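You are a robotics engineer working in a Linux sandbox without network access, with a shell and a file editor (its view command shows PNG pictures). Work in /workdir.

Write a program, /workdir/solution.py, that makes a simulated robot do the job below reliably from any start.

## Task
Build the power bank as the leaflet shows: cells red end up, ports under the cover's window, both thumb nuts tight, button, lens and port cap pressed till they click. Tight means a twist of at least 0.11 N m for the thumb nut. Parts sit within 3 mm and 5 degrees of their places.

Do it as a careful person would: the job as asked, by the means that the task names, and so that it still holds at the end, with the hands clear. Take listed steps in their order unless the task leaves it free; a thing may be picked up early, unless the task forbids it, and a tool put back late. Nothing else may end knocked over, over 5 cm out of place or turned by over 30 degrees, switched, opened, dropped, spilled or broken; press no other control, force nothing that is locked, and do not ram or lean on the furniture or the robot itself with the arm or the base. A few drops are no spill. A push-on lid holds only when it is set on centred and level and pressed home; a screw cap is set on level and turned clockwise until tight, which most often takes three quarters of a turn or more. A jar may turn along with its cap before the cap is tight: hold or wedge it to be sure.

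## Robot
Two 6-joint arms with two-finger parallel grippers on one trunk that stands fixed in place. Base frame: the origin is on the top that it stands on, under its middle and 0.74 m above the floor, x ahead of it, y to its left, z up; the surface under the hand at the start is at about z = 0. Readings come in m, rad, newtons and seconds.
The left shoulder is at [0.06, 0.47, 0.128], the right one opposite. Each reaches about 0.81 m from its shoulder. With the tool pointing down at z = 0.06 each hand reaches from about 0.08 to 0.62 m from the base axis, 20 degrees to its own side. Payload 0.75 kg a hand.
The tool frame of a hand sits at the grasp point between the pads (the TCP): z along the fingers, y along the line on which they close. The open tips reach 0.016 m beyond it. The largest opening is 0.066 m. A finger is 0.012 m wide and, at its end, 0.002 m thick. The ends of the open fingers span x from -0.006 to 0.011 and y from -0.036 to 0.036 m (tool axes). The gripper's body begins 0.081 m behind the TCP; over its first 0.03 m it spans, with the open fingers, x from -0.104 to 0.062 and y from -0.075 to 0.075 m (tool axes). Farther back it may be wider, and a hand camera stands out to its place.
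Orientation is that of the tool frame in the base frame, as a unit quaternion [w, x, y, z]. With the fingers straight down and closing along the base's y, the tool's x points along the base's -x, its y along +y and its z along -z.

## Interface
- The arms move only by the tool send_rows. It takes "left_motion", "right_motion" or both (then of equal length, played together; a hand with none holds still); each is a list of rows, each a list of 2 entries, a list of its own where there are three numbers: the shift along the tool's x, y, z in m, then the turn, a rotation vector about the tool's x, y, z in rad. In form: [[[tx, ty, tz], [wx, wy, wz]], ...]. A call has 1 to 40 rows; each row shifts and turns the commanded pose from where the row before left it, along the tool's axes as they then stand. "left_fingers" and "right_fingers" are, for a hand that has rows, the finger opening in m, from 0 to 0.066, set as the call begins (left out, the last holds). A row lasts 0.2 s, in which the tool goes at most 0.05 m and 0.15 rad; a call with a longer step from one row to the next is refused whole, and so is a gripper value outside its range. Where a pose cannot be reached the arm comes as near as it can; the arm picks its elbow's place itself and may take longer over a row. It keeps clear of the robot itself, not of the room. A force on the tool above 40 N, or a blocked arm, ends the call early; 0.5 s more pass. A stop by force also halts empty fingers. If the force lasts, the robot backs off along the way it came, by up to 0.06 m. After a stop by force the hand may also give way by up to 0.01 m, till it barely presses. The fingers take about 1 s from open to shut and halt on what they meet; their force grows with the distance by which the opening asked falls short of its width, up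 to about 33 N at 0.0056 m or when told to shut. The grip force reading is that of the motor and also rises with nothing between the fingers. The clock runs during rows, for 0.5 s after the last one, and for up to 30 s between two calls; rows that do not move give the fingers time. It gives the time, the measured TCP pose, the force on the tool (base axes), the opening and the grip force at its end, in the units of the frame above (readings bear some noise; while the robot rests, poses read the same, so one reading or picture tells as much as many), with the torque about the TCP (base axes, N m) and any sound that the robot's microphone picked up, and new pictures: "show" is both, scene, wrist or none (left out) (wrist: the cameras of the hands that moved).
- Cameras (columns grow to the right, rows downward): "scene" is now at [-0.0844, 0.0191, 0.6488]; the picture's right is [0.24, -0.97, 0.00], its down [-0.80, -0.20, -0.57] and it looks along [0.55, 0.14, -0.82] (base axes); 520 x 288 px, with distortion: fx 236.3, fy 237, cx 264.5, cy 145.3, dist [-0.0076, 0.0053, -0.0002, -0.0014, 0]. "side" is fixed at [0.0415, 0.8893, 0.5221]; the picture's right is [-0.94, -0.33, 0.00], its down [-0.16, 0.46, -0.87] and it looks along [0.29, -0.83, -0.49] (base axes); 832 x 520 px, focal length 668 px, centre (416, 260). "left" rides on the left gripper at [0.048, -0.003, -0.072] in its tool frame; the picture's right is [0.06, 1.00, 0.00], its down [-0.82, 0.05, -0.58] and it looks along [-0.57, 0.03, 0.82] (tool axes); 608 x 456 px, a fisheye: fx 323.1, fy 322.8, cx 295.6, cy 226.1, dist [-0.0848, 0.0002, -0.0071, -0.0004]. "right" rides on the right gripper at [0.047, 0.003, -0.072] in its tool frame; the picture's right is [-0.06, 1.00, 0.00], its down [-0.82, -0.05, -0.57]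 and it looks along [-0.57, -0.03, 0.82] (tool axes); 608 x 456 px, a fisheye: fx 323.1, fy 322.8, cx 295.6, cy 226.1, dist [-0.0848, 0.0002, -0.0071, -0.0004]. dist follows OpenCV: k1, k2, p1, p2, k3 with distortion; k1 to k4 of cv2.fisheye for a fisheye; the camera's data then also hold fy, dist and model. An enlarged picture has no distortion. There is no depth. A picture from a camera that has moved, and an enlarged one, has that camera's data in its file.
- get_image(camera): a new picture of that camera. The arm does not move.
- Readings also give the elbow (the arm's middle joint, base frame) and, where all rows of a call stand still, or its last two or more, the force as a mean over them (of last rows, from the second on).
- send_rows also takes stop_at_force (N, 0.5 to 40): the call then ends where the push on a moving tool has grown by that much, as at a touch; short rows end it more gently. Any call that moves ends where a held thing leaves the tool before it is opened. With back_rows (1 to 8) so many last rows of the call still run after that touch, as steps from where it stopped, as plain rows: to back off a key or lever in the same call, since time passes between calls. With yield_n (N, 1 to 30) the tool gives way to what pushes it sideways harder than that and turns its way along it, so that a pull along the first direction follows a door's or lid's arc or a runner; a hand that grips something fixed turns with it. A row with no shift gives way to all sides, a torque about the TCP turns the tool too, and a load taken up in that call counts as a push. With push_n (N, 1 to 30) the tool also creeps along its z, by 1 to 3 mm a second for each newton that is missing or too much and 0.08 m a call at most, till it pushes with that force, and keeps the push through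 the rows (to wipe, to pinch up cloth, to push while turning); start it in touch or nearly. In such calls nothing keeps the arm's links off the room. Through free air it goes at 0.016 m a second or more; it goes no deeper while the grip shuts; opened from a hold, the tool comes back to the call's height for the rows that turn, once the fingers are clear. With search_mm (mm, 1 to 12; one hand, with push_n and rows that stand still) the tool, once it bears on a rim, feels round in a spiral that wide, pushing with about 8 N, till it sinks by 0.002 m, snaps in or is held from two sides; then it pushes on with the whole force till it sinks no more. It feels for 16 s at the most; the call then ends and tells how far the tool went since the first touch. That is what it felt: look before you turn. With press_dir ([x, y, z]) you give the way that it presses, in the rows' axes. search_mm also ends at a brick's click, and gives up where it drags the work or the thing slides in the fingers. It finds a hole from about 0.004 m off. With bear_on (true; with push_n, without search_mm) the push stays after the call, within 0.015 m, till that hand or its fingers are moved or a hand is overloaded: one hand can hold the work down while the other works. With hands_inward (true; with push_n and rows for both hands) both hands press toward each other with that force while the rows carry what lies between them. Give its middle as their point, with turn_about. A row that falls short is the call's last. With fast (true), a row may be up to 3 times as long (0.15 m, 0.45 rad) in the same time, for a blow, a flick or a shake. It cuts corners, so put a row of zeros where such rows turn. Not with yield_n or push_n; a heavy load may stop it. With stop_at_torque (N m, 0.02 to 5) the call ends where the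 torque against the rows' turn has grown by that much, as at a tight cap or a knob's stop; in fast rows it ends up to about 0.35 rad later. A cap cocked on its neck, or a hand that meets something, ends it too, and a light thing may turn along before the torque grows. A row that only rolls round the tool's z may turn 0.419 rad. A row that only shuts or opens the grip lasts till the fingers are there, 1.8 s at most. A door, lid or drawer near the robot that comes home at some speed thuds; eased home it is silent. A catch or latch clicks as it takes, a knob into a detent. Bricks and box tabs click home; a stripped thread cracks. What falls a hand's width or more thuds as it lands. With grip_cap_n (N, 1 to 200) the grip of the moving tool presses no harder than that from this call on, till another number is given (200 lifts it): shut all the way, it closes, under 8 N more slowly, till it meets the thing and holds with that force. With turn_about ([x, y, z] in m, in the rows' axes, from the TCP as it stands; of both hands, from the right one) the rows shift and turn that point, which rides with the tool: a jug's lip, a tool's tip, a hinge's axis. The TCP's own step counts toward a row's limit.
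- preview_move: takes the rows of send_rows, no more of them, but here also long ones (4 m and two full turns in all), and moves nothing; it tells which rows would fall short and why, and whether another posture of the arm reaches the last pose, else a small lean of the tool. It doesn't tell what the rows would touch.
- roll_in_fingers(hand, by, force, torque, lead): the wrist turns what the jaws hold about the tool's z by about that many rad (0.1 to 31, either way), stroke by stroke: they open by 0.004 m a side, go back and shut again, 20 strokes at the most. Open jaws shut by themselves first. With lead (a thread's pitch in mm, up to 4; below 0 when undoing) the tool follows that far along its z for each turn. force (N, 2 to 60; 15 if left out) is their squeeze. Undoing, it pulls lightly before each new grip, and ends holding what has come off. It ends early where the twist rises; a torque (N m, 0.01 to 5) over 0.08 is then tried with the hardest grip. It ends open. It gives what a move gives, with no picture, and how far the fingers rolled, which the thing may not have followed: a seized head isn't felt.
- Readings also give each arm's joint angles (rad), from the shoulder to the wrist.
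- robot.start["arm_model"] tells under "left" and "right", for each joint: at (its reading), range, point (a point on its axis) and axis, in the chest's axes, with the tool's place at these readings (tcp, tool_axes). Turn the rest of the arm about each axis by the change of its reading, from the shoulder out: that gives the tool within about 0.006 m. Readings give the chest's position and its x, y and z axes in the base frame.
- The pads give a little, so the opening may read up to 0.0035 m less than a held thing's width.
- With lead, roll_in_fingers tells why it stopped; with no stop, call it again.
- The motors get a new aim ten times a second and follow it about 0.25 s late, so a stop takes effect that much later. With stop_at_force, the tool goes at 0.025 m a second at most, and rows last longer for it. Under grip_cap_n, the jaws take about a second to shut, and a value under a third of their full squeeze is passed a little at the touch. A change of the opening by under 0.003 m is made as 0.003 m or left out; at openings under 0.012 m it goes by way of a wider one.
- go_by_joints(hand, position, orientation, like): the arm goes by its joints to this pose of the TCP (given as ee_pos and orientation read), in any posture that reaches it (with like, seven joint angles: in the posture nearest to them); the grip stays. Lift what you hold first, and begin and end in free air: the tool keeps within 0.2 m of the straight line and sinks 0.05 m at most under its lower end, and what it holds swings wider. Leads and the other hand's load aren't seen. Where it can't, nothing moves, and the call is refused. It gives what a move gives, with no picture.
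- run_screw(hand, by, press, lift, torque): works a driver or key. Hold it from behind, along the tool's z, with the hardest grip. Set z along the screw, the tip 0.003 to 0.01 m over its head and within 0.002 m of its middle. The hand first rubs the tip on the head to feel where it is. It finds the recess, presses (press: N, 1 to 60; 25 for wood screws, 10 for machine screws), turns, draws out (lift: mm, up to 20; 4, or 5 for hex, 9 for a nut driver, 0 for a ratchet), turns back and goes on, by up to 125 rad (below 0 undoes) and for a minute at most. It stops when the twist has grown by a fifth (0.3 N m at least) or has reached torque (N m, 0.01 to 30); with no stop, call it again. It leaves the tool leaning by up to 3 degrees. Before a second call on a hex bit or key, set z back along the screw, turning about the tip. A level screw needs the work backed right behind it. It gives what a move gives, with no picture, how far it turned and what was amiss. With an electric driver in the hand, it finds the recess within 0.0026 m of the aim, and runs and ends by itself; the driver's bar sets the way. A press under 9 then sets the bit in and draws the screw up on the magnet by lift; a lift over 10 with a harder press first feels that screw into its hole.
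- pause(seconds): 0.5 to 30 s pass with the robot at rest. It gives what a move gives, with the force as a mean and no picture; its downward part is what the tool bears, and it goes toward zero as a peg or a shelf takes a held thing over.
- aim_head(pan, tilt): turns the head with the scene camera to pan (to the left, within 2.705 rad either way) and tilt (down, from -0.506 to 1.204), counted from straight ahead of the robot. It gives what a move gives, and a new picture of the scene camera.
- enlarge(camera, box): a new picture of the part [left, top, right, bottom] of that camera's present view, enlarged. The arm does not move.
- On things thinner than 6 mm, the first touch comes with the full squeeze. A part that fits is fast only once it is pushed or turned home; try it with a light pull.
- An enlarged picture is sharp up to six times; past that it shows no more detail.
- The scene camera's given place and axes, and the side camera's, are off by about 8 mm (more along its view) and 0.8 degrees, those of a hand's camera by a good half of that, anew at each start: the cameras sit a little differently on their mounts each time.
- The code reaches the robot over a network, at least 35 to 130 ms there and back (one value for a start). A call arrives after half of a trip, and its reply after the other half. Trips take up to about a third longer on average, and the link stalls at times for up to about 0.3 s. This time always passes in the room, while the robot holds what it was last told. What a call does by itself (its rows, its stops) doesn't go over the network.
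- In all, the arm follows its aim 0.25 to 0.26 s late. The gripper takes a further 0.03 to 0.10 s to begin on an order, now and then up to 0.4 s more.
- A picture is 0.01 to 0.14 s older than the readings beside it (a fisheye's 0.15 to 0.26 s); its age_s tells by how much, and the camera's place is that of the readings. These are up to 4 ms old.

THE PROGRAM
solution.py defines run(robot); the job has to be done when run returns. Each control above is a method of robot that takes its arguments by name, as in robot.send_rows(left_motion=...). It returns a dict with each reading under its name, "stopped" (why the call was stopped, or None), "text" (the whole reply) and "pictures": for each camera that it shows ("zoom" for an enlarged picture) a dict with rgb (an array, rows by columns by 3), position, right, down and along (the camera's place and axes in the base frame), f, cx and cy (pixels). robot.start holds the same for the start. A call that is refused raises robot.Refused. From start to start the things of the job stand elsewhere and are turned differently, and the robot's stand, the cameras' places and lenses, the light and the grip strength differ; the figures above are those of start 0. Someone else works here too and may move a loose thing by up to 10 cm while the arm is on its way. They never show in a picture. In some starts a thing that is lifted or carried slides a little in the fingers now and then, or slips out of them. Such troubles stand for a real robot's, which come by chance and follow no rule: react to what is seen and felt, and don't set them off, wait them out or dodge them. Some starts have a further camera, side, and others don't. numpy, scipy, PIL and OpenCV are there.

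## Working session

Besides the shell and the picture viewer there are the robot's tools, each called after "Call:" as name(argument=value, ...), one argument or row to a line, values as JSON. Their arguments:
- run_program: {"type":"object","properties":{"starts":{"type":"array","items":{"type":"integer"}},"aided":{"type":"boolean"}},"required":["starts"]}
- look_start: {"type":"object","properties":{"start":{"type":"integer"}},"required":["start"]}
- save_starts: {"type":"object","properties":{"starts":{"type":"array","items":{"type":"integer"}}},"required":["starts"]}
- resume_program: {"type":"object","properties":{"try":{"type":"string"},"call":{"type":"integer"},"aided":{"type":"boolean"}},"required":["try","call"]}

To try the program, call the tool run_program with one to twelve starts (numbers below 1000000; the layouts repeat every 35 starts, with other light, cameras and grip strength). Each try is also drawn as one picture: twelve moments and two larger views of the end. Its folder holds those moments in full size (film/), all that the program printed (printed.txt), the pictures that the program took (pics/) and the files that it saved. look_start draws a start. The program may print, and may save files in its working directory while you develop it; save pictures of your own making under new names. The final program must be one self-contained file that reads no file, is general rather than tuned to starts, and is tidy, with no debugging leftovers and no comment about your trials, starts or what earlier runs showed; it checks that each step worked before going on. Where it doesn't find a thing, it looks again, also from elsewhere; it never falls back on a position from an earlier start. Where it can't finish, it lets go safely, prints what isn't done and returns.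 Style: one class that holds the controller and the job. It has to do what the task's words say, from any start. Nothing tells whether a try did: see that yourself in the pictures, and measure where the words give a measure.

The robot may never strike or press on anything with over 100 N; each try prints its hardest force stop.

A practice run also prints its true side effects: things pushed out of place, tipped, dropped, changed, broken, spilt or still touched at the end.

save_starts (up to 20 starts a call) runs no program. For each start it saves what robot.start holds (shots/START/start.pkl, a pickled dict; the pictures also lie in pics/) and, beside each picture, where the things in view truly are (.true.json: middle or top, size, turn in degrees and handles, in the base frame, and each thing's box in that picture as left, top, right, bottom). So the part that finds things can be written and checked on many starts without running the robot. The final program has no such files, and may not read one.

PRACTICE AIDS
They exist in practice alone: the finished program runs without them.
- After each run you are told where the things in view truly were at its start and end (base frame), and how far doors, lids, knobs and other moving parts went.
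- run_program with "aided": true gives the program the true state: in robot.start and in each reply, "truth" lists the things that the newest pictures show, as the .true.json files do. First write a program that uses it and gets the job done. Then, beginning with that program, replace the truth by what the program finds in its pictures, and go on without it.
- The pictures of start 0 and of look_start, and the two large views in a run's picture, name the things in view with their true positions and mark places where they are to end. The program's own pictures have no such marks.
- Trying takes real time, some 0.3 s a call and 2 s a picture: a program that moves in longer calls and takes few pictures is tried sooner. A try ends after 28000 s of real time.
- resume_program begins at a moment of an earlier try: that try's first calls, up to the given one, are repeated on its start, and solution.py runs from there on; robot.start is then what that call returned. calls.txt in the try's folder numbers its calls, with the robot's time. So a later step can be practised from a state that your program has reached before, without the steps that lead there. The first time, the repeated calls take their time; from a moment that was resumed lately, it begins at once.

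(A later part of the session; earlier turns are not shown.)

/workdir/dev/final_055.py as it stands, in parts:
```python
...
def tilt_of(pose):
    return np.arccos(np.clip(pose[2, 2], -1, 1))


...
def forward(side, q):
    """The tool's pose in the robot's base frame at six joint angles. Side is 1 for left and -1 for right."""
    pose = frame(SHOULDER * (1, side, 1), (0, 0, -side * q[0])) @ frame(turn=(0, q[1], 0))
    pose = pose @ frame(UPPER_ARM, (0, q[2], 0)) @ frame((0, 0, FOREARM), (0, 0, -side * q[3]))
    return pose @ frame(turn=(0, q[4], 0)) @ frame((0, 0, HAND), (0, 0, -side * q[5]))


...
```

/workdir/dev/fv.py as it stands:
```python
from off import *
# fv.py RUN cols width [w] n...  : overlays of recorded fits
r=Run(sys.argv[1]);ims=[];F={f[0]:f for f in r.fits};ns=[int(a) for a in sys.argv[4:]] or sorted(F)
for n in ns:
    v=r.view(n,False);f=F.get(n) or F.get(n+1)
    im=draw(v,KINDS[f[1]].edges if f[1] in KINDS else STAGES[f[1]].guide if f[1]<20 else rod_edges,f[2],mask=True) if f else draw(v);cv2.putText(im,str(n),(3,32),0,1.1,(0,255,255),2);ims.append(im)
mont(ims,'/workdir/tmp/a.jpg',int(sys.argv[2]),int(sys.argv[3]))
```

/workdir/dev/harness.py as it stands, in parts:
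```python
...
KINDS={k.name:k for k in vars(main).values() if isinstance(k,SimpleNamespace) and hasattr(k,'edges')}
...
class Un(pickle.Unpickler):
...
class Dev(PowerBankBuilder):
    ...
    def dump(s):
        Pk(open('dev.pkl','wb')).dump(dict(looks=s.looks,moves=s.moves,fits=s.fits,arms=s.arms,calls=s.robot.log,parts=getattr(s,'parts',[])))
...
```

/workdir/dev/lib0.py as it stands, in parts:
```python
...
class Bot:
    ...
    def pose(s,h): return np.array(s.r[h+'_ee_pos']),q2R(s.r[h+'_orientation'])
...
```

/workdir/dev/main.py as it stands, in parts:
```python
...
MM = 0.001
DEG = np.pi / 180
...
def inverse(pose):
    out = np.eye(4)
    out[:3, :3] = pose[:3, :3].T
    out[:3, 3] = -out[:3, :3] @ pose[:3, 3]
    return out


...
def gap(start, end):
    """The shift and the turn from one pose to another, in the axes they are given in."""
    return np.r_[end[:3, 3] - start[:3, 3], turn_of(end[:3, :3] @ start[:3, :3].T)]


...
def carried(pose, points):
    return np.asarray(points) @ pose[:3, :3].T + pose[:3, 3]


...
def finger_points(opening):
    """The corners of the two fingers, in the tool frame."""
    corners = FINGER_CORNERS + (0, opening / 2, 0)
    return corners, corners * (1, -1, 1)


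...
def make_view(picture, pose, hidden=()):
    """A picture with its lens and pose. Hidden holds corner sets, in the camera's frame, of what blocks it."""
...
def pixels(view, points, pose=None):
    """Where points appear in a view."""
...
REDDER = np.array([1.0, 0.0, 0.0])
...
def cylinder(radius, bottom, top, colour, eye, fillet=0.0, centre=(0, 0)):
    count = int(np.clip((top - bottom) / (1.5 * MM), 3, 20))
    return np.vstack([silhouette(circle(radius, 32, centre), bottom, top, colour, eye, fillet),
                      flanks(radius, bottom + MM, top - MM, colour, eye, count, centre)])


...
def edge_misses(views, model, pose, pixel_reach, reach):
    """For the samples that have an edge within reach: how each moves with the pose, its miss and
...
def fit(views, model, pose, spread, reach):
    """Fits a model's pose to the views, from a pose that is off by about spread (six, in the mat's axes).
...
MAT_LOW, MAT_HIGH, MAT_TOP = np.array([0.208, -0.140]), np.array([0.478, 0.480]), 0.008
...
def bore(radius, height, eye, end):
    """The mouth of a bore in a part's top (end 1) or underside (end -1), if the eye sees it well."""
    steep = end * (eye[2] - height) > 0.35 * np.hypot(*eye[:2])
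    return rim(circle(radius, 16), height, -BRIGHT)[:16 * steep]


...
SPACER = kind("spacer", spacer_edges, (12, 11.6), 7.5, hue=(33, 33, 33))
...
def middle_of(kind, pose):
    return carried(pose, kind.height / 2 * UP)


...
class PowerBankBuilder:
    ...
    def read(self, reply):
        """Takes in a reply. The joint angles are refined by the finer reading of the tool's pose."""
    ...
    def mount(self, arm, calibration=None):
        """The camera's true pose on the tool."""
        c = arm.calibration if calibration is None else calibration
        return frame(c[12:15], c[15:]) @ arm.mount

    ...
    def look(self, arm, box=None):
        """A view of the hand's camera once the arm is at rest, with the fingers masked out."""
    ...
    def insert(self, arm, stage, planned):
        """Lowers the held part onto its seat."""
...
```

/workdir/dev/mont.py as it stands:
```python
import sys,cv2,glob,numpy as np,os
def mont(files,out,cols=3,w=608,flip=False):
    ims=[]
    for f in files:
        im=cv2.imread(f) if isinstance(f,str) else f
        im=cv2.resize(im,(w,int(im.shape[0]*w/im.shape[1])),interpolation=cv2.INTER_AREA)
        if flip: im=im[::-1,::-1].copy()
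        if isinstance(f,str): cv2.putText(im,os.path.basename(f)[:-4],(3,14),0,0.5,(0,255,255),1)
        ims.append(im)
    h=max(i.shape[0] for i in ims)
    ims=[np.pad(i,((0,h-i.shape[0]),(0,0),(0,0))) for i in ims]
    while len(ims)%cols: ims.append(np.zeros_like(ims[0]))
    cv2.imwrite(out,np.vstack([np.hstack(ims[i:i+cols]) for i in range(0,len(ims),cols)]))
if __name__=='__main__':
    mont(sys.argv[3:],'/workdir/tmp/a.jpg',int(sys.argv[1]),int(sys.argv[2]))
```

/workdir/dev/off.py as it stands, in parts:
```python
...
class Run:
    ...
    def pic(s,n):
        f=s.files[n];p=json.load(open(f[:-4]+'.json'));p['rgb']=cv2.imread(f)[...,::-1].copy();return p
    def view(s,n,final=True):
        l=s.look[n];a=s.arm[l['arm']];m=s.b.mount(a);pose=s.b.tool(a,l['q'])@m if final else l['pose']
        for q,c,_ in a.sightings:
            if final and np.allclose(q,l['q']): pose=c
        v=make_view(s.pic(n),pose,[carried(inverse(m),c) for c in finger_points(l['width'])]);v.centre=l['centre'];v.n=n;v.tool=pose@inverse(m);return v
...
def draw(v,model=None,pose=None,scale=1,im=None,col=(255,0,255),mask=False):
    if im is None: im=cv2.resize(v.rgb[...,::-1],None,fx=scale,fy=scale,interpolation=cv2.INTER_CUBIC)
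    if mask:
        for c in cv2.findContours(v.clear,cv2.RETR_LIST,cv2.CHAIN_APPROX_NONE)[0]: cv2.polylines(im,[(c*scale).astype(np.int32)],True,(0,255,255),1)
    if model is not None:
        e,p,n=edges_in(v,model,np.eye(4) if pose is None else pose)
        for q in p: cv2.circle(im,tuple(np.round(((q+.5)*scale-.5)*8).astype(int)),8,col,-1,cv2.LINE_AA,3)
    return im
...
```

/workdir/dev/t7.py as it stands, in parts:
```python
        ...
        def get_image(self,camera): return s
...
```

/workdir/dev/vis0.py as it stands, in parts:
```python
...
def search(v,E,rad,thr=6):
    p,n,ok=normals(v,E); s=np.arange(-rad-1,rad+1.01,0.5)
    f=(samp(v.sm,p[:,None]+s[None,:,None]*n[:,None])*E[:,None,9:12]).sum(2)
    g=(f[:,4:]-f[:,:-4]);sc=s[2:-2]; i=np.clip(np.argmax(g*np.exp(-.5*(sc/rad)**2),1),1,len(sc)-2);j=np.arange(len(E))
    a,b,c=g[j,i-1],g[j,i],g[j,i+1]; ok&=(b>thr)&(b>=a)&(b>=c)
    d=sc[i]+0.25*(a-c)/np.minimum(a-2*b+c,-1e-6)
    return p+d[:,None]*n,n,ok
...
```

```bash
cd /workdir; cat > dev/t70.py <<'E'
import glob,re,numpy as np,collections
np.set_printoptions(precision=2,suppress=True,linewidth=200)
ins=collections.defaultdict(list);dn=collections.defaultdict(list);first=collections.defaultdict(list)
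for d in sorted(glob.glob('/workdir/runs/04[4-6]_*')+glob.glob('/workdir/runs/05[1-9]_*')+glob.glob('/workdir/runs/0[6-9]*')):
    try: L=open(d+'/log.txt').read().split('\n')
    except: continue
    st=0;seq=[];fresh=True
    for l in L:
        m=re.match(r'== (\d+):',l)
        if m:
            if seq: ins[st].append((d[14:],seq))
            st=int(m[1]);seq=[];fresh=True;continue
        w=l.split()
        if len(w)<3: continue
        if w[1]=='inspect': seq.append(float(w[-1]))
        if w[1] in('down','in'):
            v=np.array(re.search(r'\[(.*?)\]',l)[1].split(),float)[:3]
            if w[1]=='down': dn[st].append(v)
            elif fresh: first[st].append(v);fresh=False
for st in range(20):
    bad=[(d,s) for d,s in ins[st] if min(max(s[i:i+2]) for i in range(len(s)) if i+1<len(s) or s[i]>.5 or len(s)<2 or s[i-1]>.5 or True) <=.5 and s[-1]<=.5]
    f=np.array(first[st]);v=np.array(dn[st])
    print(st,len(ins[st]),'first-stuck %d'%(f[:,2]>-3.5).sum(),'in',np.median(f,0),'down',np.median(v,0),v.std(0),'2nd view %d'%sum(s[0]<=.5 for d,s in ins[st]),'unseen',bad)
E
python3 dev/t70.py; cd dev; python3 fv.py 056_start7028 4 400 565 566 583 584 624 625 642 646
```

```text
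0 49 first-stuck 0 in [-0.32  0.66 -4.62] down [-0.32  0.66  0.38] [0.37 0.43 0.27] 2nd view 0 unseen []
1 49 first-stuck 0 in [-0.45  0.74 -7.12] down [ 0.22  0.18 -0.73] [0.69 0.61 1.02] 2nd view 0 unseen []
2 49 first-stuck 2 in [-0.25  0.7  -7.13] down [ 0.12  0.08 -0.71] [0.57 0.56 0.89] 2nd view 0 unseen []
3 49 first-stuck 2 in [-0.22  0.71 -7.2 ] down [ 0.13  0.37 -0.58] [0.53 0.57 0.7 ] 2nd view 0 unseen []
4 49 first-stuck 4 in [-0.53  0.61 -7.23] down [ 0.06  0.03 -0.45] [0.64 0.6  0.85] 2nd view 0 unseen []
5 49 first-stuck 2 in [-0.45  0.65 -6.69] down [ 0.05  0.22 -0.26] [0.61 0.69 0.67] 2nd view 0 unseen []
6 49 first-stuck 3 in [-0.31  0.84 -7.04] down [ 0.28  0.2  -0.36] [0.62 0.58 0.64] 2nd view 0 unseen []
7 49 first-stuck 2 in [-0.54  0.9  -7.24] down [ 0.24 -0.04 -0.45] [0.42 0.61 0.82] 2nd view 0 unseen []
8 49 first-stuck 2 in [-0.55  0.81 -7.4 ] down [ 0.07 -0.36 -0.75] [0.52 0.59 0.69] 2nd view 0 unseen []
9 49 first-stuck 0 in [ 0.29 -0.1  -6.66] down [0.26 0.17 0.11] [0.52 0.49 0.44] 2nd view 0 unseen []
10 49 first-stuck 1 in [-0.01 -0.4  -6.67] down [ 0.32 -0.41  0.8 ] [0.57 0.72 0.45] 2nd view 0 unseen []
11 49 first-stuck 7 in [ 0.37  0.2  -6.24] down [0.43 0.1  0.73] [0.46 0.86 0.75] 2nd view 1 unseen [('056_start7028', [0.21, 0.15])]
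12 49 first-stuck 3 in [ 0.34 -0.29 -6.72] down [ 0.33 -0.37  0.7 ] [0.39 0.51 0.51] 2nd view 1 unseen []
13 48 first-stuck 0 in [-0.1   0.17 -7.49] down [0.12 0.05 0.08] [0.64 0.7  0.93] 2nd view 0 unseen []
14 48 first-stuck 3 in [ 0.34 -0.23 -6.08] down [0.37 0.06 1.08] [0.36 0.43 1.15] 2nd view 0 unseen []
15 48 first-stuck 9 in [ 0.2   0.28 -5.87] down [ 0.13  0.32 -0.5 ] [0.33 0.26 0.46] 2nd view 0 unseen []
16 48 first-stuck 10 in [ 0.15  0.02 -6.2 ] down [ 0.13  0.03 -0.79] [0.32 0.36 0.49] 2nd view 0 unseen []
17 45 first-stuck 4 in [ 0.28 -0.05 -5.17] down [ 0.28 -0.05  0.75] [0.28 0.28 0.41] 2nd view 0 unseen []
18 45 first-stuck 10 in [ 0.13 -0.17 -5.17] down [ 0.13 -0.17  0.55] [0.35 0.32 0.51] 2nd view 0 unseen []
19 45 first-stuck 40 in [ 0.43  0.44 -2.94] down [0.98 0.01 0.71] [0.56 0.49 0.39] 2nd view 0 unseen []
```

View /workdir/tmp/a.jpg

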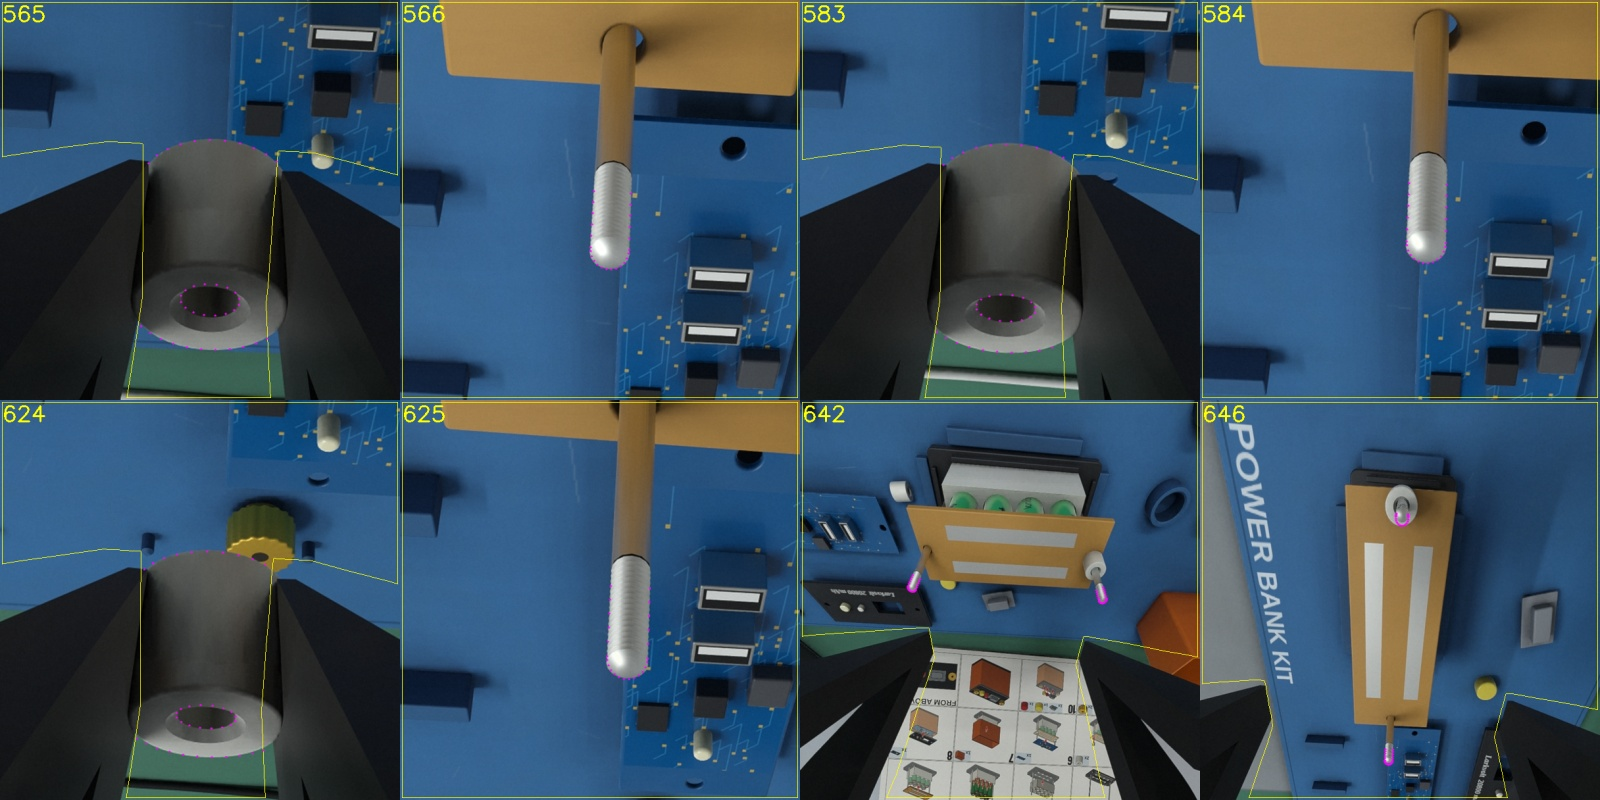

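```bash
cd /workdir; cat > solution.py <<'E'
import sys; sys.path.insert(0,'/workdir/dev')
import numpy as np
def run(robot):
    r=robot.get_image(camera='left')
    t=r['truth']; t=t['things'] if isinstance(t,dict) else t
    for x in t: print({k:v for k,v in x.items() if k in('name','centre','yaw','tilt')})
    print(r['left_ee_pos'],r['left_joint angles'])
    robot.enlarge(camera='left',box=[230,90,370,230])
    if 'side' in robot.start.get('pictures',{}) or 1:
        try: robot.enlarge(camera='side',box=[330,150,530,350])
        except Exception as e: print(e)
E
sed -n 570,578p runs/056_start7028/calls.txt
```

```text
570 822.9 s send_rows
571 824.7 s send_rows
572 826.5 s send_rows
573 828.3 s send_rows
574 830.1 s send_rows
575 831.9 s send_rows
576 833.7 s send_rows
577 837.5 s send_rows
578 841.3 s send_rows
```

Call:
resume_program(
  try="056_start7028",
  call=575,
  aided=true,
)

```text
start 7028: the program crashed; ended at 832 s after 1 calls; force stops 0; side effects: bank spacer1 is still touched; picture: runs/057_start7028/film.png
truly, at the start (base frame, m): cell cage middle [0.446, 0.289, 0.028], turned -151.0 degrees; cell middle [0.272, 0.52, 0.009], turned 0.0 degrees; cell middle [0.248, 0.39, 0.041], turned -90.0 degrees; cell middle [0.248, 0.34, 0.041], turned -90.0 degrees; cell middle [0.248, 0.29, 0.041], turned -90.0 degrees; cell middle [0.3, 0.44, 0.041], turned -90.0 degrees; cell middle [0.321, 0.395, 0.041], turned -140.0 degrees; cell middle [0.3, 0.34, 0.041], turned -90.0 degrees; cell middle [0.339, 0.277, 0.041], turned -34.0 degrees; contact plate middle [0.251, 0.01, 0.022], turned -90.0 degrees; spacer middle [0.254, -0.105, 0.014], turned 82.0 degrees; spacer middle [0.262, -0.132, 0.014], turned 56.0 degrees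; charger board middle [0.331, 0.01, 0.026], turned -90.0 degrees; orange case middle [0.413, 0.405, 0.054], turned -90.0 degrees; top cover middle [0.418, 0.01, 0.026], turned -90.0 degrees; thumb nut middle [0.319, -0.079, 0.015], turned 73.0 degrees
truly, at the end (base frame, m): cell cage middle [0.307, 0.17, 0.036], turned 90.0 degrees; cell middle [0.297, 0.201, 0.048], turned -176.0 degrees; cell middle [0.318, 0.138, 0.048], turned 175.0 degrees; cell middle [0.319, 0.181, 0.048], turned -146.0 degrees; cell middle [0.318, 0.159, 0.048], turned -147.0 degrees; cell middle [0.296, 0.138, 0.048], turned -119.0 degrees; cell middle [0.297, 0.16, 0.048], turned -169.0 degrees; cell middle [0.318, 0.201, 0.048], turned -118.0 degrees; cell middle [0.297, 0.181, 0.048], turned -34.0 degrees; contact plate middle [0.308, 0.17, 0.083], turned -90.0 degrees; spacer middle [0.308, 0.221, 0.091], turned -128.0 degrees; spacer middle [0.307, 0.115, 0.134], turned 58.0 degrees; charger board middle [0.331, 0.01, 0.026], turned -90.0 degrees; orange case middle [0.413, 0.405, 0.054], turned -90.0 degrees; top cover middle [0.418, 0.01, 0.026], turned -90.0 degrees; thumb nut middle [0.319, -0.079, 0.015], turned 73.0 degrees
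{'name': 'cell cage', 'centre': [0.307, 0.17, 0.036], 'yaw': 90.0, 'tilt': 0}
{'name': 'cell', 'centre': [0.297, 0.201, 0.048], 'yaw': -176.0, 'tilt': 0}
{'name': 'cell', 'centre': [0.318, 0.138, 0.048], 'yaw': 175.0, 'tilt': 0}
{'name': 'cell', 'centre': [0.319, 0.181, 0.048], 'yaw': -146.0, 'tilt': 0}
{'name': 'cell', 'centre': [0.318, 0.159, 0.048], 'yaw': -147.0, 'tilt': 0}
{'name': 'cell', 'centre': [0.296, 0.138, 0.048], 'yaw': -119.0, 'tilt': 0}
{'name': 'cell', 'centre': [0.297, 0.16, 0.048], 'yaw': -169.0, 'tilt': 0}
{'name': 'cell', 'centre': [0.318, 0.201, 0.048], 'yaw': -118.0, 'tilt': 0}
{'name': 'cell', 'centre': [0.297, 0.181, 0.048], 'yaw': -34.0, 'tilt': 0}
{'name': 'contact plate', 'centre': [0.308, 0.17, 0.083], 'yaw': -90.0, 'tilt': 0}
{'name': 'spacer', 'centre': [0.308, 0.221, 0.091], 'yaw': -128.0, 'tilt': 0}
{'name': 'spacer', 'centre': [0.307, 0.115, 0.134], 'yaw': 58.0, 'tilt': 3}
{'name': 'charger board', 'centre': [0.331, 0.01, 0.026], 'yaw': -90.0, 'tilt': 0}
{'name': 'orange case', 'centre': [0.413, 0.405, 0.054], 'yaw': -90.0, 'tilt': 0}
{'name': 'top cover', 'centre': [0.418, 0.01, 0.026], 'yaw': -90.0, 'tilt': 0}
{'name': 'thumb nut', 'centre': [0.319, -0.079, 0.015], 'yaw': 73.0, 'tilt': 0}
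Traceback (most recent call last):
  File "solution.py", line 7, in run
    print(r['left_ee_pos'],r['left_joint angles'])
          ~^^^^^^^^^^^^^^^
KeyError: 'left_ee_pos'
```

```bash
cd /workdir; cp dev/final_055.py solution.py; cat > dev/t71.py <<'E'
from off import *
import re,collections
R=collections.defaultdict(list)
for d in sorted(glob.glob('/workdir/runs/05[136]_*')+glob.glob('/workdir/runs/04[456]_*')):
    L=open(d+'/log.txt').read().split('\n');D=Un(open(d+'/dev.pkl','rb')).load();M={m['n']:m for m in D['moves']}
    st=0;first=None
    V=lambda l,i=0:np.array(re.findall(r'\[(.*?)\]',l)[i].split(),float)
    for l in L:
        m=re.match(r'== (\d+):',l)
        if m: st=int(m[1]);first=None;continue
        w=l.split()
        if len(w)<3: continue
        if w[1]=='measure': me=V(l)
        if w[1]=='shut': sh=V(l)
        if w[1]=='held' and first is None: he=V(l);hp=V(l,1)
        if w[1]=='line' and first is None: li=V(l)
        if w[1]=='in' and first is None:
            T=forward(1,M[int(w[0])]['q']);ax=T[:2,0]/np.linalg.norm(T[:2,0]);first=V(l)
            R[st].append([first[2],first[:2]@ax,li[:2]@ax,he[:2]@ax,he[2],hp[2],me[2],sh[2],np.degrees(np.arctan2(ax[1],ax[0])),180-np.degrees(tilt_of(T)),int(d.split('start')[1])])
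print('in_z in_x line_x held_x held_z plan_z meas_z shut_z yaw lean')
for st in map(int,sys.argv[1:]):
    a=np.array(R[st]);ok=a[:,0]<-3.5;print('stage',st,'ok',ok.sum(),np.median(a[ok],0),a[ok].std(0));print(a[~ok])
E
cd dev; python3 t71.py 10 11 15 16 17 18
```

```text
in_z in_x line_x held_x held_z plan_z meas_z shut_z yaw lean
stage 10 ok 48 [ -6.68   0.43   0.01   0.43   0.04   1.21   0.64   1.01 -87.38  15.88  75.5 ] [    1.24     0.34     0.29     0.42     0.4      1.76     0.18     1.56    91.07     7.1  17642.36]
[[-2.45 -0.12 -0.29  0.11 -0.17  2.55  0.15  2.64 85.19 11.   86.  ]]
stage 11 ok 42 [-6.56  0.32  0.03  0.33  0.06  0.74  0.69  0.56 90.7  10.94 76.5 ] [    1.24     0.36     0.25     0.32     0.22     1.33     0.17     1.18    28.3      7.23 18816.65]
[[   0.21   -1.3    -0.13    0.07    0.03    1.73    0.46    1.58   93.3     9.68   70.  ]
 [   1.88    0.97    0.57   -1.03    2.18    4.76    0.5     2.4   -87.7    36.7    62.  ]
 [  -3.34    0.73    0.24    0.47    0.27   -2.88    1.     -2.13   90.75   29.04   65.  ]
 [  -3.37    0.2    -0.32    0.22   -0.16    0.37    0.76    0.65   90.56    9.22   66.  ]
 [   1.02   -0.97   -0.64    1.2     0.71    3.01    0.68    1.83   88.02   24.77   99.  ]
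 [   0.25   -0.86    0.05    0.48    0.06    2.12    0.59    2.07   95.05   20.62 7025.  ]
 [   0.48   -1.77   -0.83    1.15    0.56    2.18    0.93    1.38   95.57   29.58 7028.  ]]
stage 15 ok 39 [ -5.98   0.09  -0.1    0.27   0.4    0.93   0.11   0.47 148.08   2.71  77.  ] [   0.48    0.3     0.3     0.24    0.39    1.32    0.16    1.34   68.69    1.23 1852.47]
[[     0.1      -1.32     -0.24      0.62      0.54      3.65     -0.14      3.13    148.28      1.38     57.  ]
 [    -1.94     -0.24      0.17      0.54      0.89      1.6       0.17      0.71    139.37      2.81     70.  ]
 [    -2.46     -0.61      0.25     -0.05      0.56      1.7       0.09      1.12    151.46      3.67     72.  ]
 [    -1.97      0.3      -0.12      0.69      0.76      1.79      0.42      1.03    148.39      1.31     74.  ]
 [    -0.57     -2.55     -0.6       0.3       0.45      1.43      0.25      0.99    147.07      1.17     76.  ]
 [    -2.1       0.1       0.15      0.5       0.66      2.72      0.19      2.06    132.14      4.68     99.  ]
 [    -1.88     -0.57      0.4       0.26      0.35      1.31      0.08      0.98    135.14      4.73    100.  ]
 [    -2.08     -0.86     -0.54     -0.13     -0.22     -0.19     -0.04      0.04    151.62      4.27 123457.  ]
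 [    -2.44     -0.41     -0.33     -0.19     -0.21      2.02      0.15      2.23    154.15      4.03   7025.  ]]
stage 16 ok 38 [ -6.29   0.06   0.2    0.19   0.27   1.33   0.15   0.98 137.85   2.47  77.  ] [    0.52     0.31     0.22     0.23     0.46     1.41     0.15     1.42    71.06     1.21 19750.81]
[[  -2.6    -0.56   -0.58    0.19    0.14    1.55    0.2     1.42   90.66    0.76   61.  ]
 [  -2.33   -0.17   -0.15    0.17    0.56    3.45    0.12    2.9   117.52    3.22   64.  ]
 [  -2.25   -0.58    0.09   -0.33   -0.18   -0.58    0.04   -0.39  149.41    3.36   65.  ]
 [  -2.15   -0.98    0.18    0.06    0.09    0.54   -0.01    0.45  117.11    3.15   68.  ]
 [  -0.14   -1.62   -0.39    0.6     0.71    2.32    0.18    1.61  151.11    5.1    72.  ]
 [  -1.5    -0.65   -0.13    0.13    0.34    3.81    0.25    3.5   168.44    3.66   98.  ]
 [  -2.41   -0.86   -0.03    0.51    0.55   -0.24    0.07   -0.77  116.72    3.34  103.  ]
 [  -2.22   -0.02    0.15    0.2     0.39    0.72    0.05    0.33  123.31    8.65   77.  ]
 [  -2.72   -0.42   -0.26    0.16   -0.31    0.74    0.02    1.05  153.31    4.55 7025.  ]
 [  -2.08   -0.23   -0.46    0.4     0.71    3.04    0.16    2.34  122.77    3.03 7028.  ]]
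stage 17 ok 41 [ -5.25  -0.12   0.06   0.13   0.18   1.19  -0.32   1.13 105.73   7.84  79.  ] [    0.42     0.27     0.28     0.22     0.28     0.94     0.17     0.92    49.22     7.24 19036.74]
[[ -2.17  -1.1    0.4   -1.75  -5.18  -6.06  -0.36  -0.73 167.36   8.48  70.  ]
 [ -1.71  -0.53  -0.07   0.86   0.39   0.49   0.03   0.05 116.3   23.58  85.  ]
 [ -2.28  -0.79  -0.22   0.14   0.79  -0.64  -0.29  -1.37 167.03   7.02  73.  ]
 [ -1.88  -0.48  -0.27   0.32   0.22  -0.06  -0.51  -0.23 104.46   7.13  75.  ]]
stage 18 ok 35 [-5.34 -0.15  0.01  0.08  0.07  1.12 -0.33  0.85 89.81 13.57 80.  ] [    0.51     0.26     0.3      0.16     0.4      1.19     0.18     0.95     2.8      8.23 20537.62]
[[ -2.55  -0.31  -0.13   0.15   0.21   2.29  -0.51   2.08  87.76   1.55  57.  ]
 [ -2.49  -0.63  -0.48   0.34   0.58   1.92  -0.39   1.18  92.73  17.86  67.  ]
 [ -2.09  -0.44   0.21  -1.06  -0.42   0.8   -0.29   1.07  83.41   5.67  51.  ]
 [ -2.31  -0.97  -0.16  -0.15   0.28   1.11  -0.56   0.58  93.39  25.06  60.  ]
 [ -2.47  -0.23  -0.45  -0.08   0.19   1.24  -0.07   1.03  86.95  14.84  74.  ]
 [ -2.7    0.04   0.21   0.08  -0.21   1.41  -0.68   1.43 -90.4   14.34  75.  ]
 [ -3.15   0.09   0.46   0.05  -0.13   1.64  -0.42   1.61  86.64   8.01  76.  ]
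 [ -2.59  -0.83   0.1    0.15   0.5    0.48  -0.52  -0.03  87.98   3.24 100.  ]
 [ -2.52  -0.49   0.22   0.17   0.25   1.9   -0.19   1.66  91.91   1.5  105.  ]
 [ -2.18  -0.46   0.09   0.05   0.08   1.97  -0.07   1.89  87.17  13.59 106.  ]]
```

```bash
cd /workdir/dev; cat > t72.py <<'E'
from off import *
ims=[]
for run,ns in (('056_start7028',(556,565)),('051_start99',None)):
    r=Run(run);F={f[0]:f for f in r.fits if f[1]=='spacer'}
    ns=ns or [n for n in sorted(F) if 480<n<505][:2]
    for n in ns:
        v=r.view(n,False);im=draw(v,SPACER.edges,F[n][2],scale=2);c=pixels(v,middle_of(SPACER,F[n][2]))*2;h=int(v.focal[0]*2*.0105/np.linalg.norm(v.pose[:3,3]-F[n][2][:3,3]))
        im=cv2.getRectSubPix(im,(2*h,2*h),tuple(c));print(n,v.rgb.shape,v.focal);ims.append(cv2.convertScaleAbs(im,alpha=1.5))
mont(ims,'/workdir/tmp/a.jpg',2,700)
E
python3 t72.py
```

```text
556 (608, 608, 3) [1588. 1588.]
565 (608, 608, 3) [1788.3 1788.3]
483 (608, 608, 3) [332.4 332.4]
487 (608, 608, 3) [1576.9 1576.9]
```

View /workdir/tmp/a.jpg

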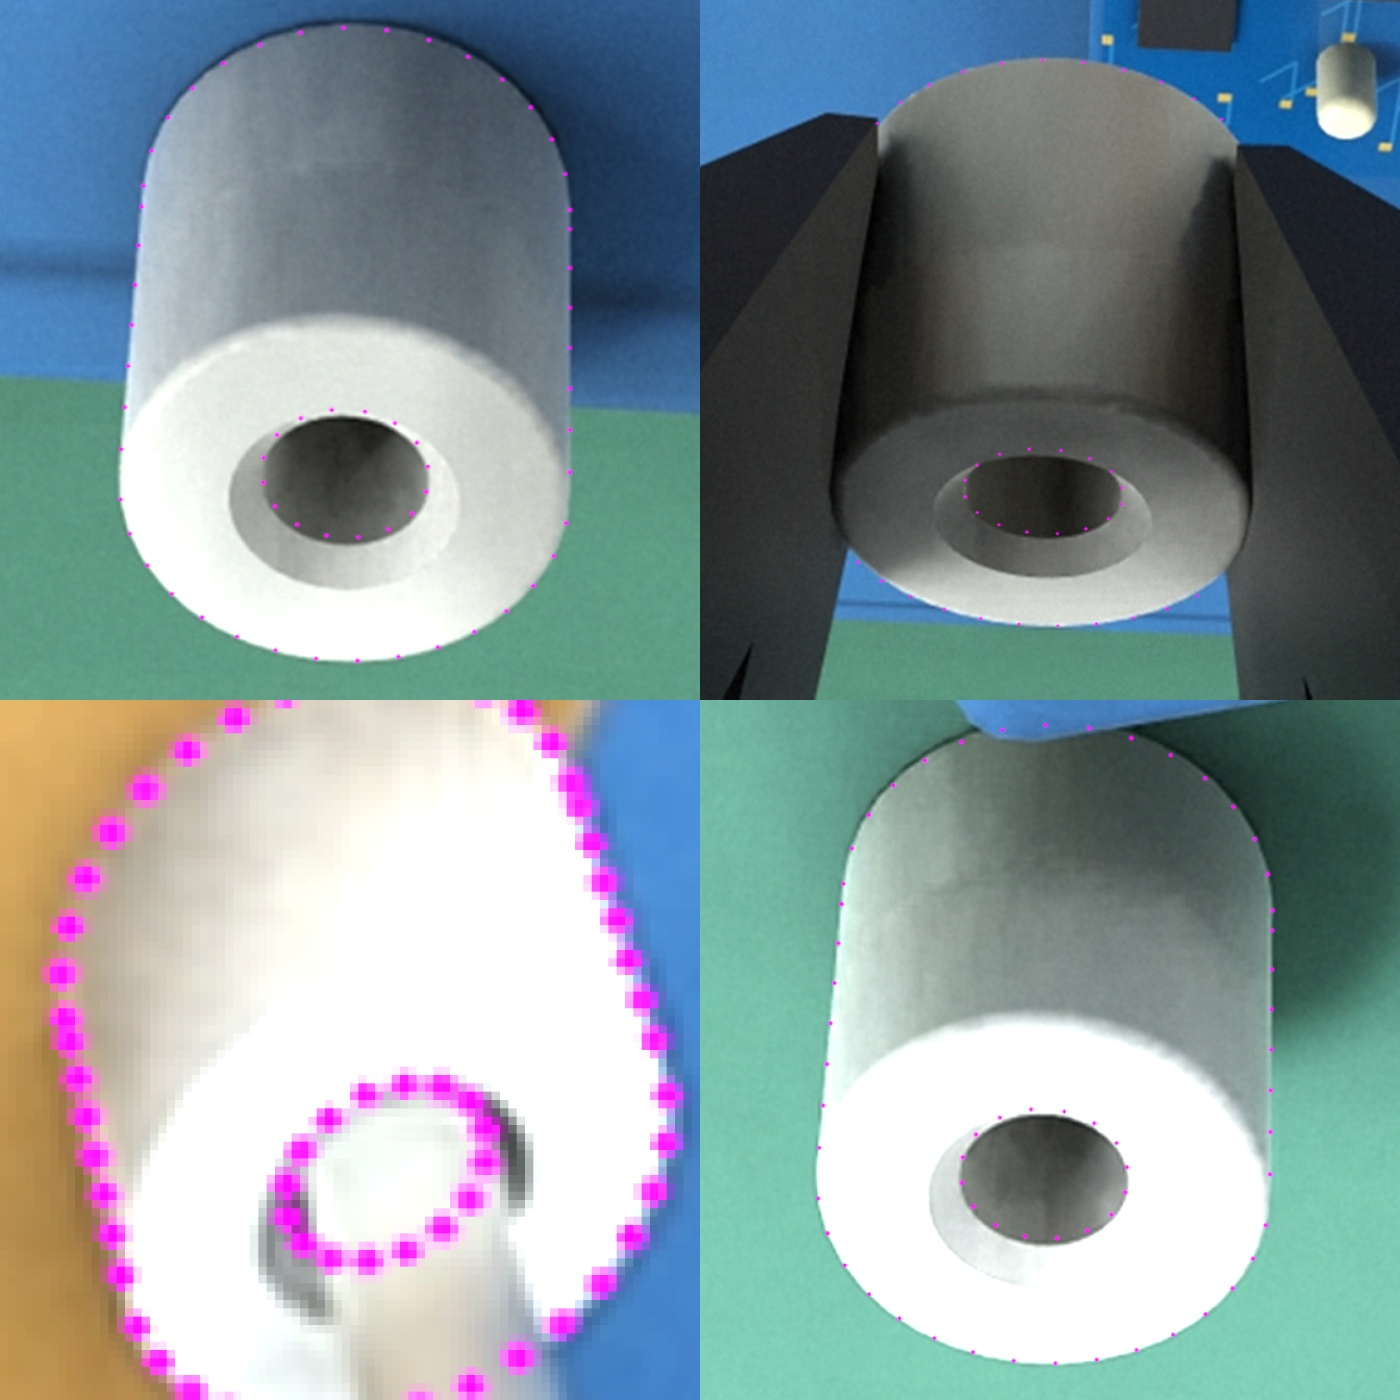

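```bash
cd /workdir/dev; cat > t73.py <<'E'
from off import *
import re
V=[]
for d in sorted(glob.glob('/workdir/runs/05[136]_*')):
    r=Run(d);L=open(d+'/log.txt').read();tag={int(m[1]):m[2] for m in re.finditer(r'^(\d+) (measure|held) spacer',L,re.M)}
    for f in r.fits:
        if f[1]=='spacer' and f[0] in tag and tilt_of(f[2])<.3:
            v=r.view(f[0],False)
            if tag[f[0]]=='held':
                v.any_step=.5;l=r.look[f[0]];m=r.b.mount(r.arm[l['arm']])
            del v.rgb;v.smooth=v.smooth.astype(np.float16)
            V.append((tag[f[0]],v,f[2]))
pickle.dump(V,open('/workdir/tmp/sp.pkl','wb'));print(len(V))
E
python3 t73.py; cat > t74.py <<'E'
from off import *
V=pickle.load(open('/workdir/tmp/sp.pkl','rb'))
for t,v,p in V: v.smooth=v.smooth.astype(np.float32)
def model(R,H,fil,rb,dep,far=False):
    def m(eye):
        ends=[]
        for end in(1,-1):
            b=bore(rb*MM,(H/2+(H/2-dep)*end)*MM,eye,end)
            if far: b=b[(b[:,:2]@eye[:2])<0.3*rb*MM*np.hypot(*eye[:2])]
            ends.append(b)
        return np.vstack([cylinder(R*MM,0,H*MM,REDDER,eye,fil*MM),*ends])
    return m
for par in eval(sys.argv[1]):
    m=model(*par);out=[];oh=[]
    for t,v,p in V[::2]+V[1::6]:
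        if t=='measure':
            f=fit([v],m,p,(.004,.004,.01,.004,.004,.08),.5*MM);f=fit([v],m,f.pose,(.004,.004,.01,.004,.004,.08),.2*MM)
            rows,miss,w,tot=edge_misses([v],m,f.pose,1,.2*MM);e=(inverse(p)@v.pose)[:3,3]
            z=f.pose[2,3];z-=MAT_TOP*(z>.004)
            out.append((np.degrees(np.arccos(e[2]/np.linalg.norm(e))),1000*z,np.mean(np.minimum(np.abs(miss),2))))
    a=np.array(out);lo=a[:,0]<np.median(a[:,0]);print(par,len(a),'angle',a[lo,0].mean().round(),a[~lo,0].mean().round(),'z',np.median(a[lo,1]).round(2),np.median(a[~lo,1]).round(2),'sd',a[:,1].std().round(2),'res',a[:,2].mean().round(3))
E
python3 t74.py "[(6,11.6,.3,2.23,1),(6,12,.5,2.23,1),(6,12,.6,2.23,1),(6,12,.8,2.23,1),(6,12,.6,2.25,.8),(6,12,.6,2.25,1.2),(6,11.8,.5,2.23,1),(6,12,.6,2.23,1,True),(6,12,.4,2.23,1,True)]"
```

```text
133
(6, 11.6, 0.3, 2.23, 1) 45 angle 24.0 35.0 z 0.77 0.92 sd 0.22 res 0.457
(6, 12, 0.5, 2.23, 1) 45 angle 24.0 35.0 z 0.53 0.47 sd 0.22 res 0.224
(6, 12, 0.6, 2.23, 1) 45 angle 24.0 35.0 z 0.75 0.76 sd 0.22 res 0.21
(6, 12, 0.8, 2.23, 1) 45 angle 24.0 35.0 z 1.23 1.32 sd 0.25 res 0.392
(6, 12, 0.6, 2.25, 0.8) 45 angle 24.0 35.0 z 0.78 0.74 sd 0.22 res 0.278
(6, 12, 0.6, 2.25, 1.2) 45 angle 24.0 35.0 z 0.69 0.75 sd 0.21 res 0.435
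(6, 11.8, 0.5, 2.23, 1) 45 angle 24.0 35.0 z 0.88 0.98 sd 0.22 res 0.318
(6, 12, 0.6, 2.23, 1, True) 45 angle 24.0 35.0 z 0.78 0.78 sd 0.21 res 0.22
(6, 12, 0.4, 2.23, 1, True) 45 angle 24.0 35.0 z 0.31 0.23 sd 0.22 res 0.314
```

```bash
cd /workdir/dev; python3 t74.py "[(6.03,12.05,.55,2.23,1),(6.04,12.05,.55,2.23,1),(6.03,12.05,.5,2.22,1.05),(6.03,12.05,.55,2.22,1,True)]"; cat > t75.py <<'E'
from off import *
import re
exec(open('t74.py').read().split('for par in')[0].split('astype(np.float32)\n')[1])
for run in('056_start7028','051_start99','056_start7025'):
    r=Run(run);L=open(r.d+'/log.txt').read();tag={int(m[1]):m[2] for m in re.finditer(r'^(\d+) (measure|held) spacer',L,re.M)}
    for f in r.fits:
        if f[1]=='spacer' and tag.get(f[0])=='held':
            v=r.view(f[0],False);l=r.look[f[0]];mt=r.b.mount(r.arm[l['arm']]);out=[]
            for extra in(1.5,8):
              v=make_view(r.pic(f[0]),l['pose'],[carried(inverse(mt),c) for c in finger_points(l['width']+extra*MM)]);v.centre=l['centre'];v.any_step=.5
              for par in((6.03,12.05,.55,2.23,1),(6.03,12.05,.55,2.23,1,True)):
                p=f[2]
                for _ in range(2): p=fit([v],model(*par),p,(.001,.001,.001,.02,.02,.02),1.5*MM).pose
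                out.append((1000*gap(f[2],p))[[1,2,3]])
            print(run[9:],f[0],'lean %.0f'%(180-tilt_of(v.pose@inverse(mt))/DEG),*out)
E
python3 t75.py
```

```text
(6.03, 12.05, 0.55, 2.23, 1) 45 angle 24.0 35.0 z 0.12 0.14 sd 0.22 res 0.22
(6.04, 12.05, 0.55, 2.23, 1) 45 angle 24.0 35.0 z -0.02 0.03 sd 0.23 res 0.232
(6.03, 12.05, 0.5, 2.22, 1.05) 45 angle 24.0 35.0 z -0.01 0.0 sd 0.22 res 0.297
(6.03, 12.05, 0.55, 2.22, 1, True) 45 angle 24.0 35.0 z 0.13 0.16 sd 0.21 res 0.249
7028 539 lean 16 [ 0.57 -0.76 15.44] [ 0.55 -0.72 20.25] [ 0.64 -0.83 14.53] [ 0.61 -0.88 -2.26]
7028 565 lean 24 [-0.75 -0.83  1.85] [-0.87 -0.88 -9.89] [-0.88 -0.92  0.45] [ -0.99  -0.95 -13.74]
7028 583 lean 26 [ -1.43  -1.21 -23.09] [ -1.64  -1.31 -37.87] [ -1.51  -1.26 -25.03] [ -1.8   -1.4  -44.32]
7028 597 lean 31 [ -1.3   -0.99 -16.  ] [ -1.66  -1.13 -35.36] [ -1.46  -1.06 -19.06] [ -1.83  -1.21 -41.44]
7028 609 lean 33 [ -1.37  -0.99 -12.21] [ -1.76  -1.14 -31.16] [ -1.65  -1.11 -15.64] [ -1.99  -1.24 -35.66]
7028 624 lean 34 [ -1.39  -0.99 -10.54] [ -1.9   -1.19 -32.39] [ -1.76  -1.15 -15.96] [ -2.18  -1.31 -39.82]
99 471 lean 0 [ -0.11  -0.4  -10.75] [-0.22 -0.83  2.59] [-0.2  -0.69 -6.92] [-0.39 -1.5  22.34]
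99 497 lean 24 [-0.6  -0.75  3.44] [-0.63 -0.75 -4.08] [-0.8  -0.9   3.41] [ -0.94  -0.95 -13.17]
99 514 lean 25 [-0.91 -0.91 -8.26] [ -1.01  -0.96 -16.37] [-1.13 -1.05 -9.73] [ -1.24  -1.09 -22.86]
99 527 lean 27 [-0.47 -0.71 11.96] [ -0.86  -0.89 -12.26] [-0.63 -0.85 16.45] [-0.82 -0.91 -4.47]
99 541 lean 28 [-0.53 -0.76 24.53] [ -1.17  -1.05 -11.97] [-1.46 -1.39 22.59] [ -1.88  -1.47 -22.13]
99 555 lean 29 [-0.56 -0.72 30.03] [-1.19 -1.02 -2.68] [-1.12 -1.05 24.15] [ -1.91  -1.37 -26.5 ]
7025 846 lean 16 [ 0.55 -0.75 14.16] [ 0.53 -0.74 10.62] [ 0.63 -0.81 14.75] [ 0.58 -0.79  7.64]
7025 872 lean 16 [ -0.62  -0.77 -18.07] [ -0.57  -0.76 -10.06] [ -0.71  -0.86 -17.48] [-0.64 -0.87 -1.33]
7025 885 lean 18 [ -0.71  -0.8  -20.76] [ -0.68  -0.8  -15.33] [ -0.82  -0.89 -19.73] [-0.75 -0.91 -1.26]
```

```bash
cd /workdir/dev; python3 t71.py 1 2 3 4 5 6 7 8 12 14; cat > t76.py <<'E'
from off import *
import re,collections
R=collections.defaultdict(list)
for d in sorted(glob.glob('/workdir/runs/05[16]_*')):
    r=Run(d);L=open(d+'/log.txt').read();tag={int(m[1]) for m in re.finditer(r'^(\d+) measure ',L,re.M)}
    for f in r.fits:
        if f[0] in tag and tilt_of(f[2])<.1:
            v=r.view(f[0],False);k=KINDS[f[1]];p=f[2]
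            for re_ in(.5,.2): p=fit([v],k.edges,p,(.004,.004,.01,.004,.004,.08),re_*MM).pose
            rows,miss,w,tot=edge_misses([v],k.edges,p,1,.2*MM);z=1000*p[2,3];z-=20 if z>16 else 8*(z>4)
            R[k.name].append((z,np.mean(np.minimum(np.abs(miss),2))))
for k,a in R.items(): a=np.array(a);print(k,len(a),np.median(a,0),a.std(0))
E
python3 t76.py
```

```text
in_z in_x line_x held_x held_z plan_z meas_z shut_z yaw lean
stage 1 ok 49 [-7.12  0.39 -0.06  0.08  0.45  0.42  0.48  0.05 60.65  2.73 76.  ] [    1.06     0.4      0.33     0.41     0.41     0.66     0.21     0.6      2.58     1.21 17467.04]
[]
stage 2 ok 47 [-7.24  0.7  -0.02  0.14  0.39  0.24  0.55 -0.17 90.45  2.69 75.  ] [    0.91     0.49     0.33     0.41     0.35     0.75     0.22     0.63     2.52     1.21 17823.09]
[[  0.58  -1.24   0.04   0.46   0.15   0.15   0.42   0.02  92.76   1.93 102.  ]
 [  0.11  -1.71  -0.4   -0.5    0.22   0.16   0.46  -0.06  95.45   2.04  80.  ]]
stage 3 ok 47 [-7.25  0.75 -0.02 -0.03  0.27  0.17  0.59 -0.02 90.62  2.77 75.  ] [    0.71     0.47     0.33     0.47     0.49     0.94     0.2      0.72     2.72     1.24 17823.08]
[[  0.35  -1.15  -0.56  -0.1    0.19   0.59   0.21   0.4   92.82   2.59 102.  ]
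 [  1.56  -1.4   -0.29   1.15   1.48   0.53   0.21  -0.94  88.73   0.8   79.  ]]
stage 4 ok 45 [ -7.41   0.78   0.01  -0.12   0.56   0.46   0.52  -0.18 119.99   3.65  77.  ] [    1.03     0.84     0.36     0.51     0.42     1.       0.25     0.78    76.15     7.54 18201.34]
[[  0.54  -2.68  -0.3    0.63   0.57   0.5    0.42  -0.08 118.01   1.48  57.  ]
 [  0.72  -1.36  -0.24  -0.43   0.22   0.51   0.65   0.3  125.57   2.87  45.  ]
 [  1.1   -2.12  -0.56  -0.47   0.78  -0.58   0.67  -1.07 116.61  22.3   74.  ]
 [  2.17  -1.69  -0.24   0.16   0.13  -0.27   0.9   -0.39 121.15   2.08  78.  ]]
stage 5 ok 47 [ -6.71   0.66  -0.07  -0.75   0.06  -0.92   0.56  -0.62 150.71  22.21  77.  ] [    0.67     0.55     0.28     0.68     0.41     0.82     0.32     0.63     5.62     1.92 17822.91]
[[  0.1   -2.06   0.15  -0.8    0.36  -0.38   0.27  -1.22 153.14  21.99  62.  ]
 [  0.06  -2.5    0.14  -0.59  -0.43  -1.73   0.5   -0.47 150.72  23.9   75.  ]]
stage 6 ok 46 [ -7.15   0.87  -0.13  -0.9    0.1   -0.57   0.5   -0.26 135.93  22.    76.5 ] [    0.71     0.42     0.3      0.57     0.43     0.7      0.3      0.62     3.76     1.59 18007.03]
[[   0.08   -1.66   -0.18   -0.3     0.65    0.83    0.12    0.42  136.31   27.04   72.  ]
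 [   0.55   -1.96    0.38   -1.16   -0.15    0.14    1.02    0.69  139.56   22.65   73.  ]
 [   0.11   -1.87   -0.04   -1.5     0.33    0.83    0.16    0.6   140.71   23.57 7028.  ]]
stage 7 ok 47 [ -7.25   0.8    0.01  -0.48   0.41   0.06   0.63  -0.09 147.47  15.92  75.  ] [    0.75     0.79     0.27     0.68     0.4      0.8      0.26     0.73   129.87     3.65 17820.22]
[[   0.61   -4.33   -0.16    0.31    1.01    0.8     0.     -0.15  150.4    16.44   81.  ]
 [   2.38   -3.03   -0.29    0.3    -0.1     0.34    0.41    0.44  139.      8.94 7028.  ]]
stage 8 ok 47 [  -7.43   -0.47    0.09   -0.23    0.31    0.2     0.61   -0.02 -119.6    20.76   76.  ] [    0.76     0.41     0.31     0.58     0.41     0.8      0.23     0.62     2.75     4.98 17822.98]
[[   1.41   -0.01    0.16    0.44    1.      0.57    0.95   -0.16 -122.01   16.55   74.  ]
 [   1.16   -0.39   -0.28    0.      1.19    2.21    0.46    1.15 -121.45   16.05   79.  ]]
stage 12 ok 46 [-6.77 -0.24 -0.02  0.05  0.05  1.41  0.25  1.36 91.5   2.47 75.5 ] [    0.95     0.41     0.28     0.32     0.65     1.75     0.32     1.69     2.68     1.29 18009.28]
[[-1.58 -0.51 -0.15  0.17  0.63  2.41 -0.01  1.79 87.45  2.84 64.  ]
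 [-1.7  -0.79 -0.16  0.14  0.39  0.63  0.28  0.25 89.69  2.36 85.  ]
 [-1.63 -1.18 -0.26  0.23  0.14  1.79 -0.04  1.59 89.98  7.28 79.  ]]
stage 14 ok 45 [-6.1  -0.23  0.05 -0.05 -0.05  0.95  0.49  0.92 91.14  7.74 75.  ] [   0.86    0.38    0.28    0.32    0.59    2.08    0.31    1.92    2.78    4.09 1978.19]
[[    -1.1       0.2       0.08      0.08     -0.       -1.5      -0.26     -1.2      84.39     21.12     86.  ]
 [    -2.28     -0.54     -0.3       0.18     -0.45     -3.97     -0.28     -3.55     90.99      2.31     78.  ]
 [    -1.59     -0.62     -0.39     -0.53     -0.39      1.33      0.29      1.57     91.22     21.73 123457.  ]]
cage 15 [0.09 0.33] [0.28 0.1 ]
cell 109 [1.54 0.84] [0.41 0.16]
plate 13 [-0.35  0.18] [0.18 0.02]
spacer 30 [0.78 0.46] [0.27 0.13]
board 13 [-0.2   0.41] [0.27 0.04]
case 13 [0.02 0.2 ] [0.2  0.04]
cover 13 [0.2 0.4] [0.28 0.06]
thumb nut 44 [1.4 1. ] [1.74 0.11]
button 23 [-0.52  0.22] [0.27 0.05]
lens 13 [-0.54  0.42] [0.28 0.14]
port cap 15 [-0.38  0.24] [0.29 0.08]
```

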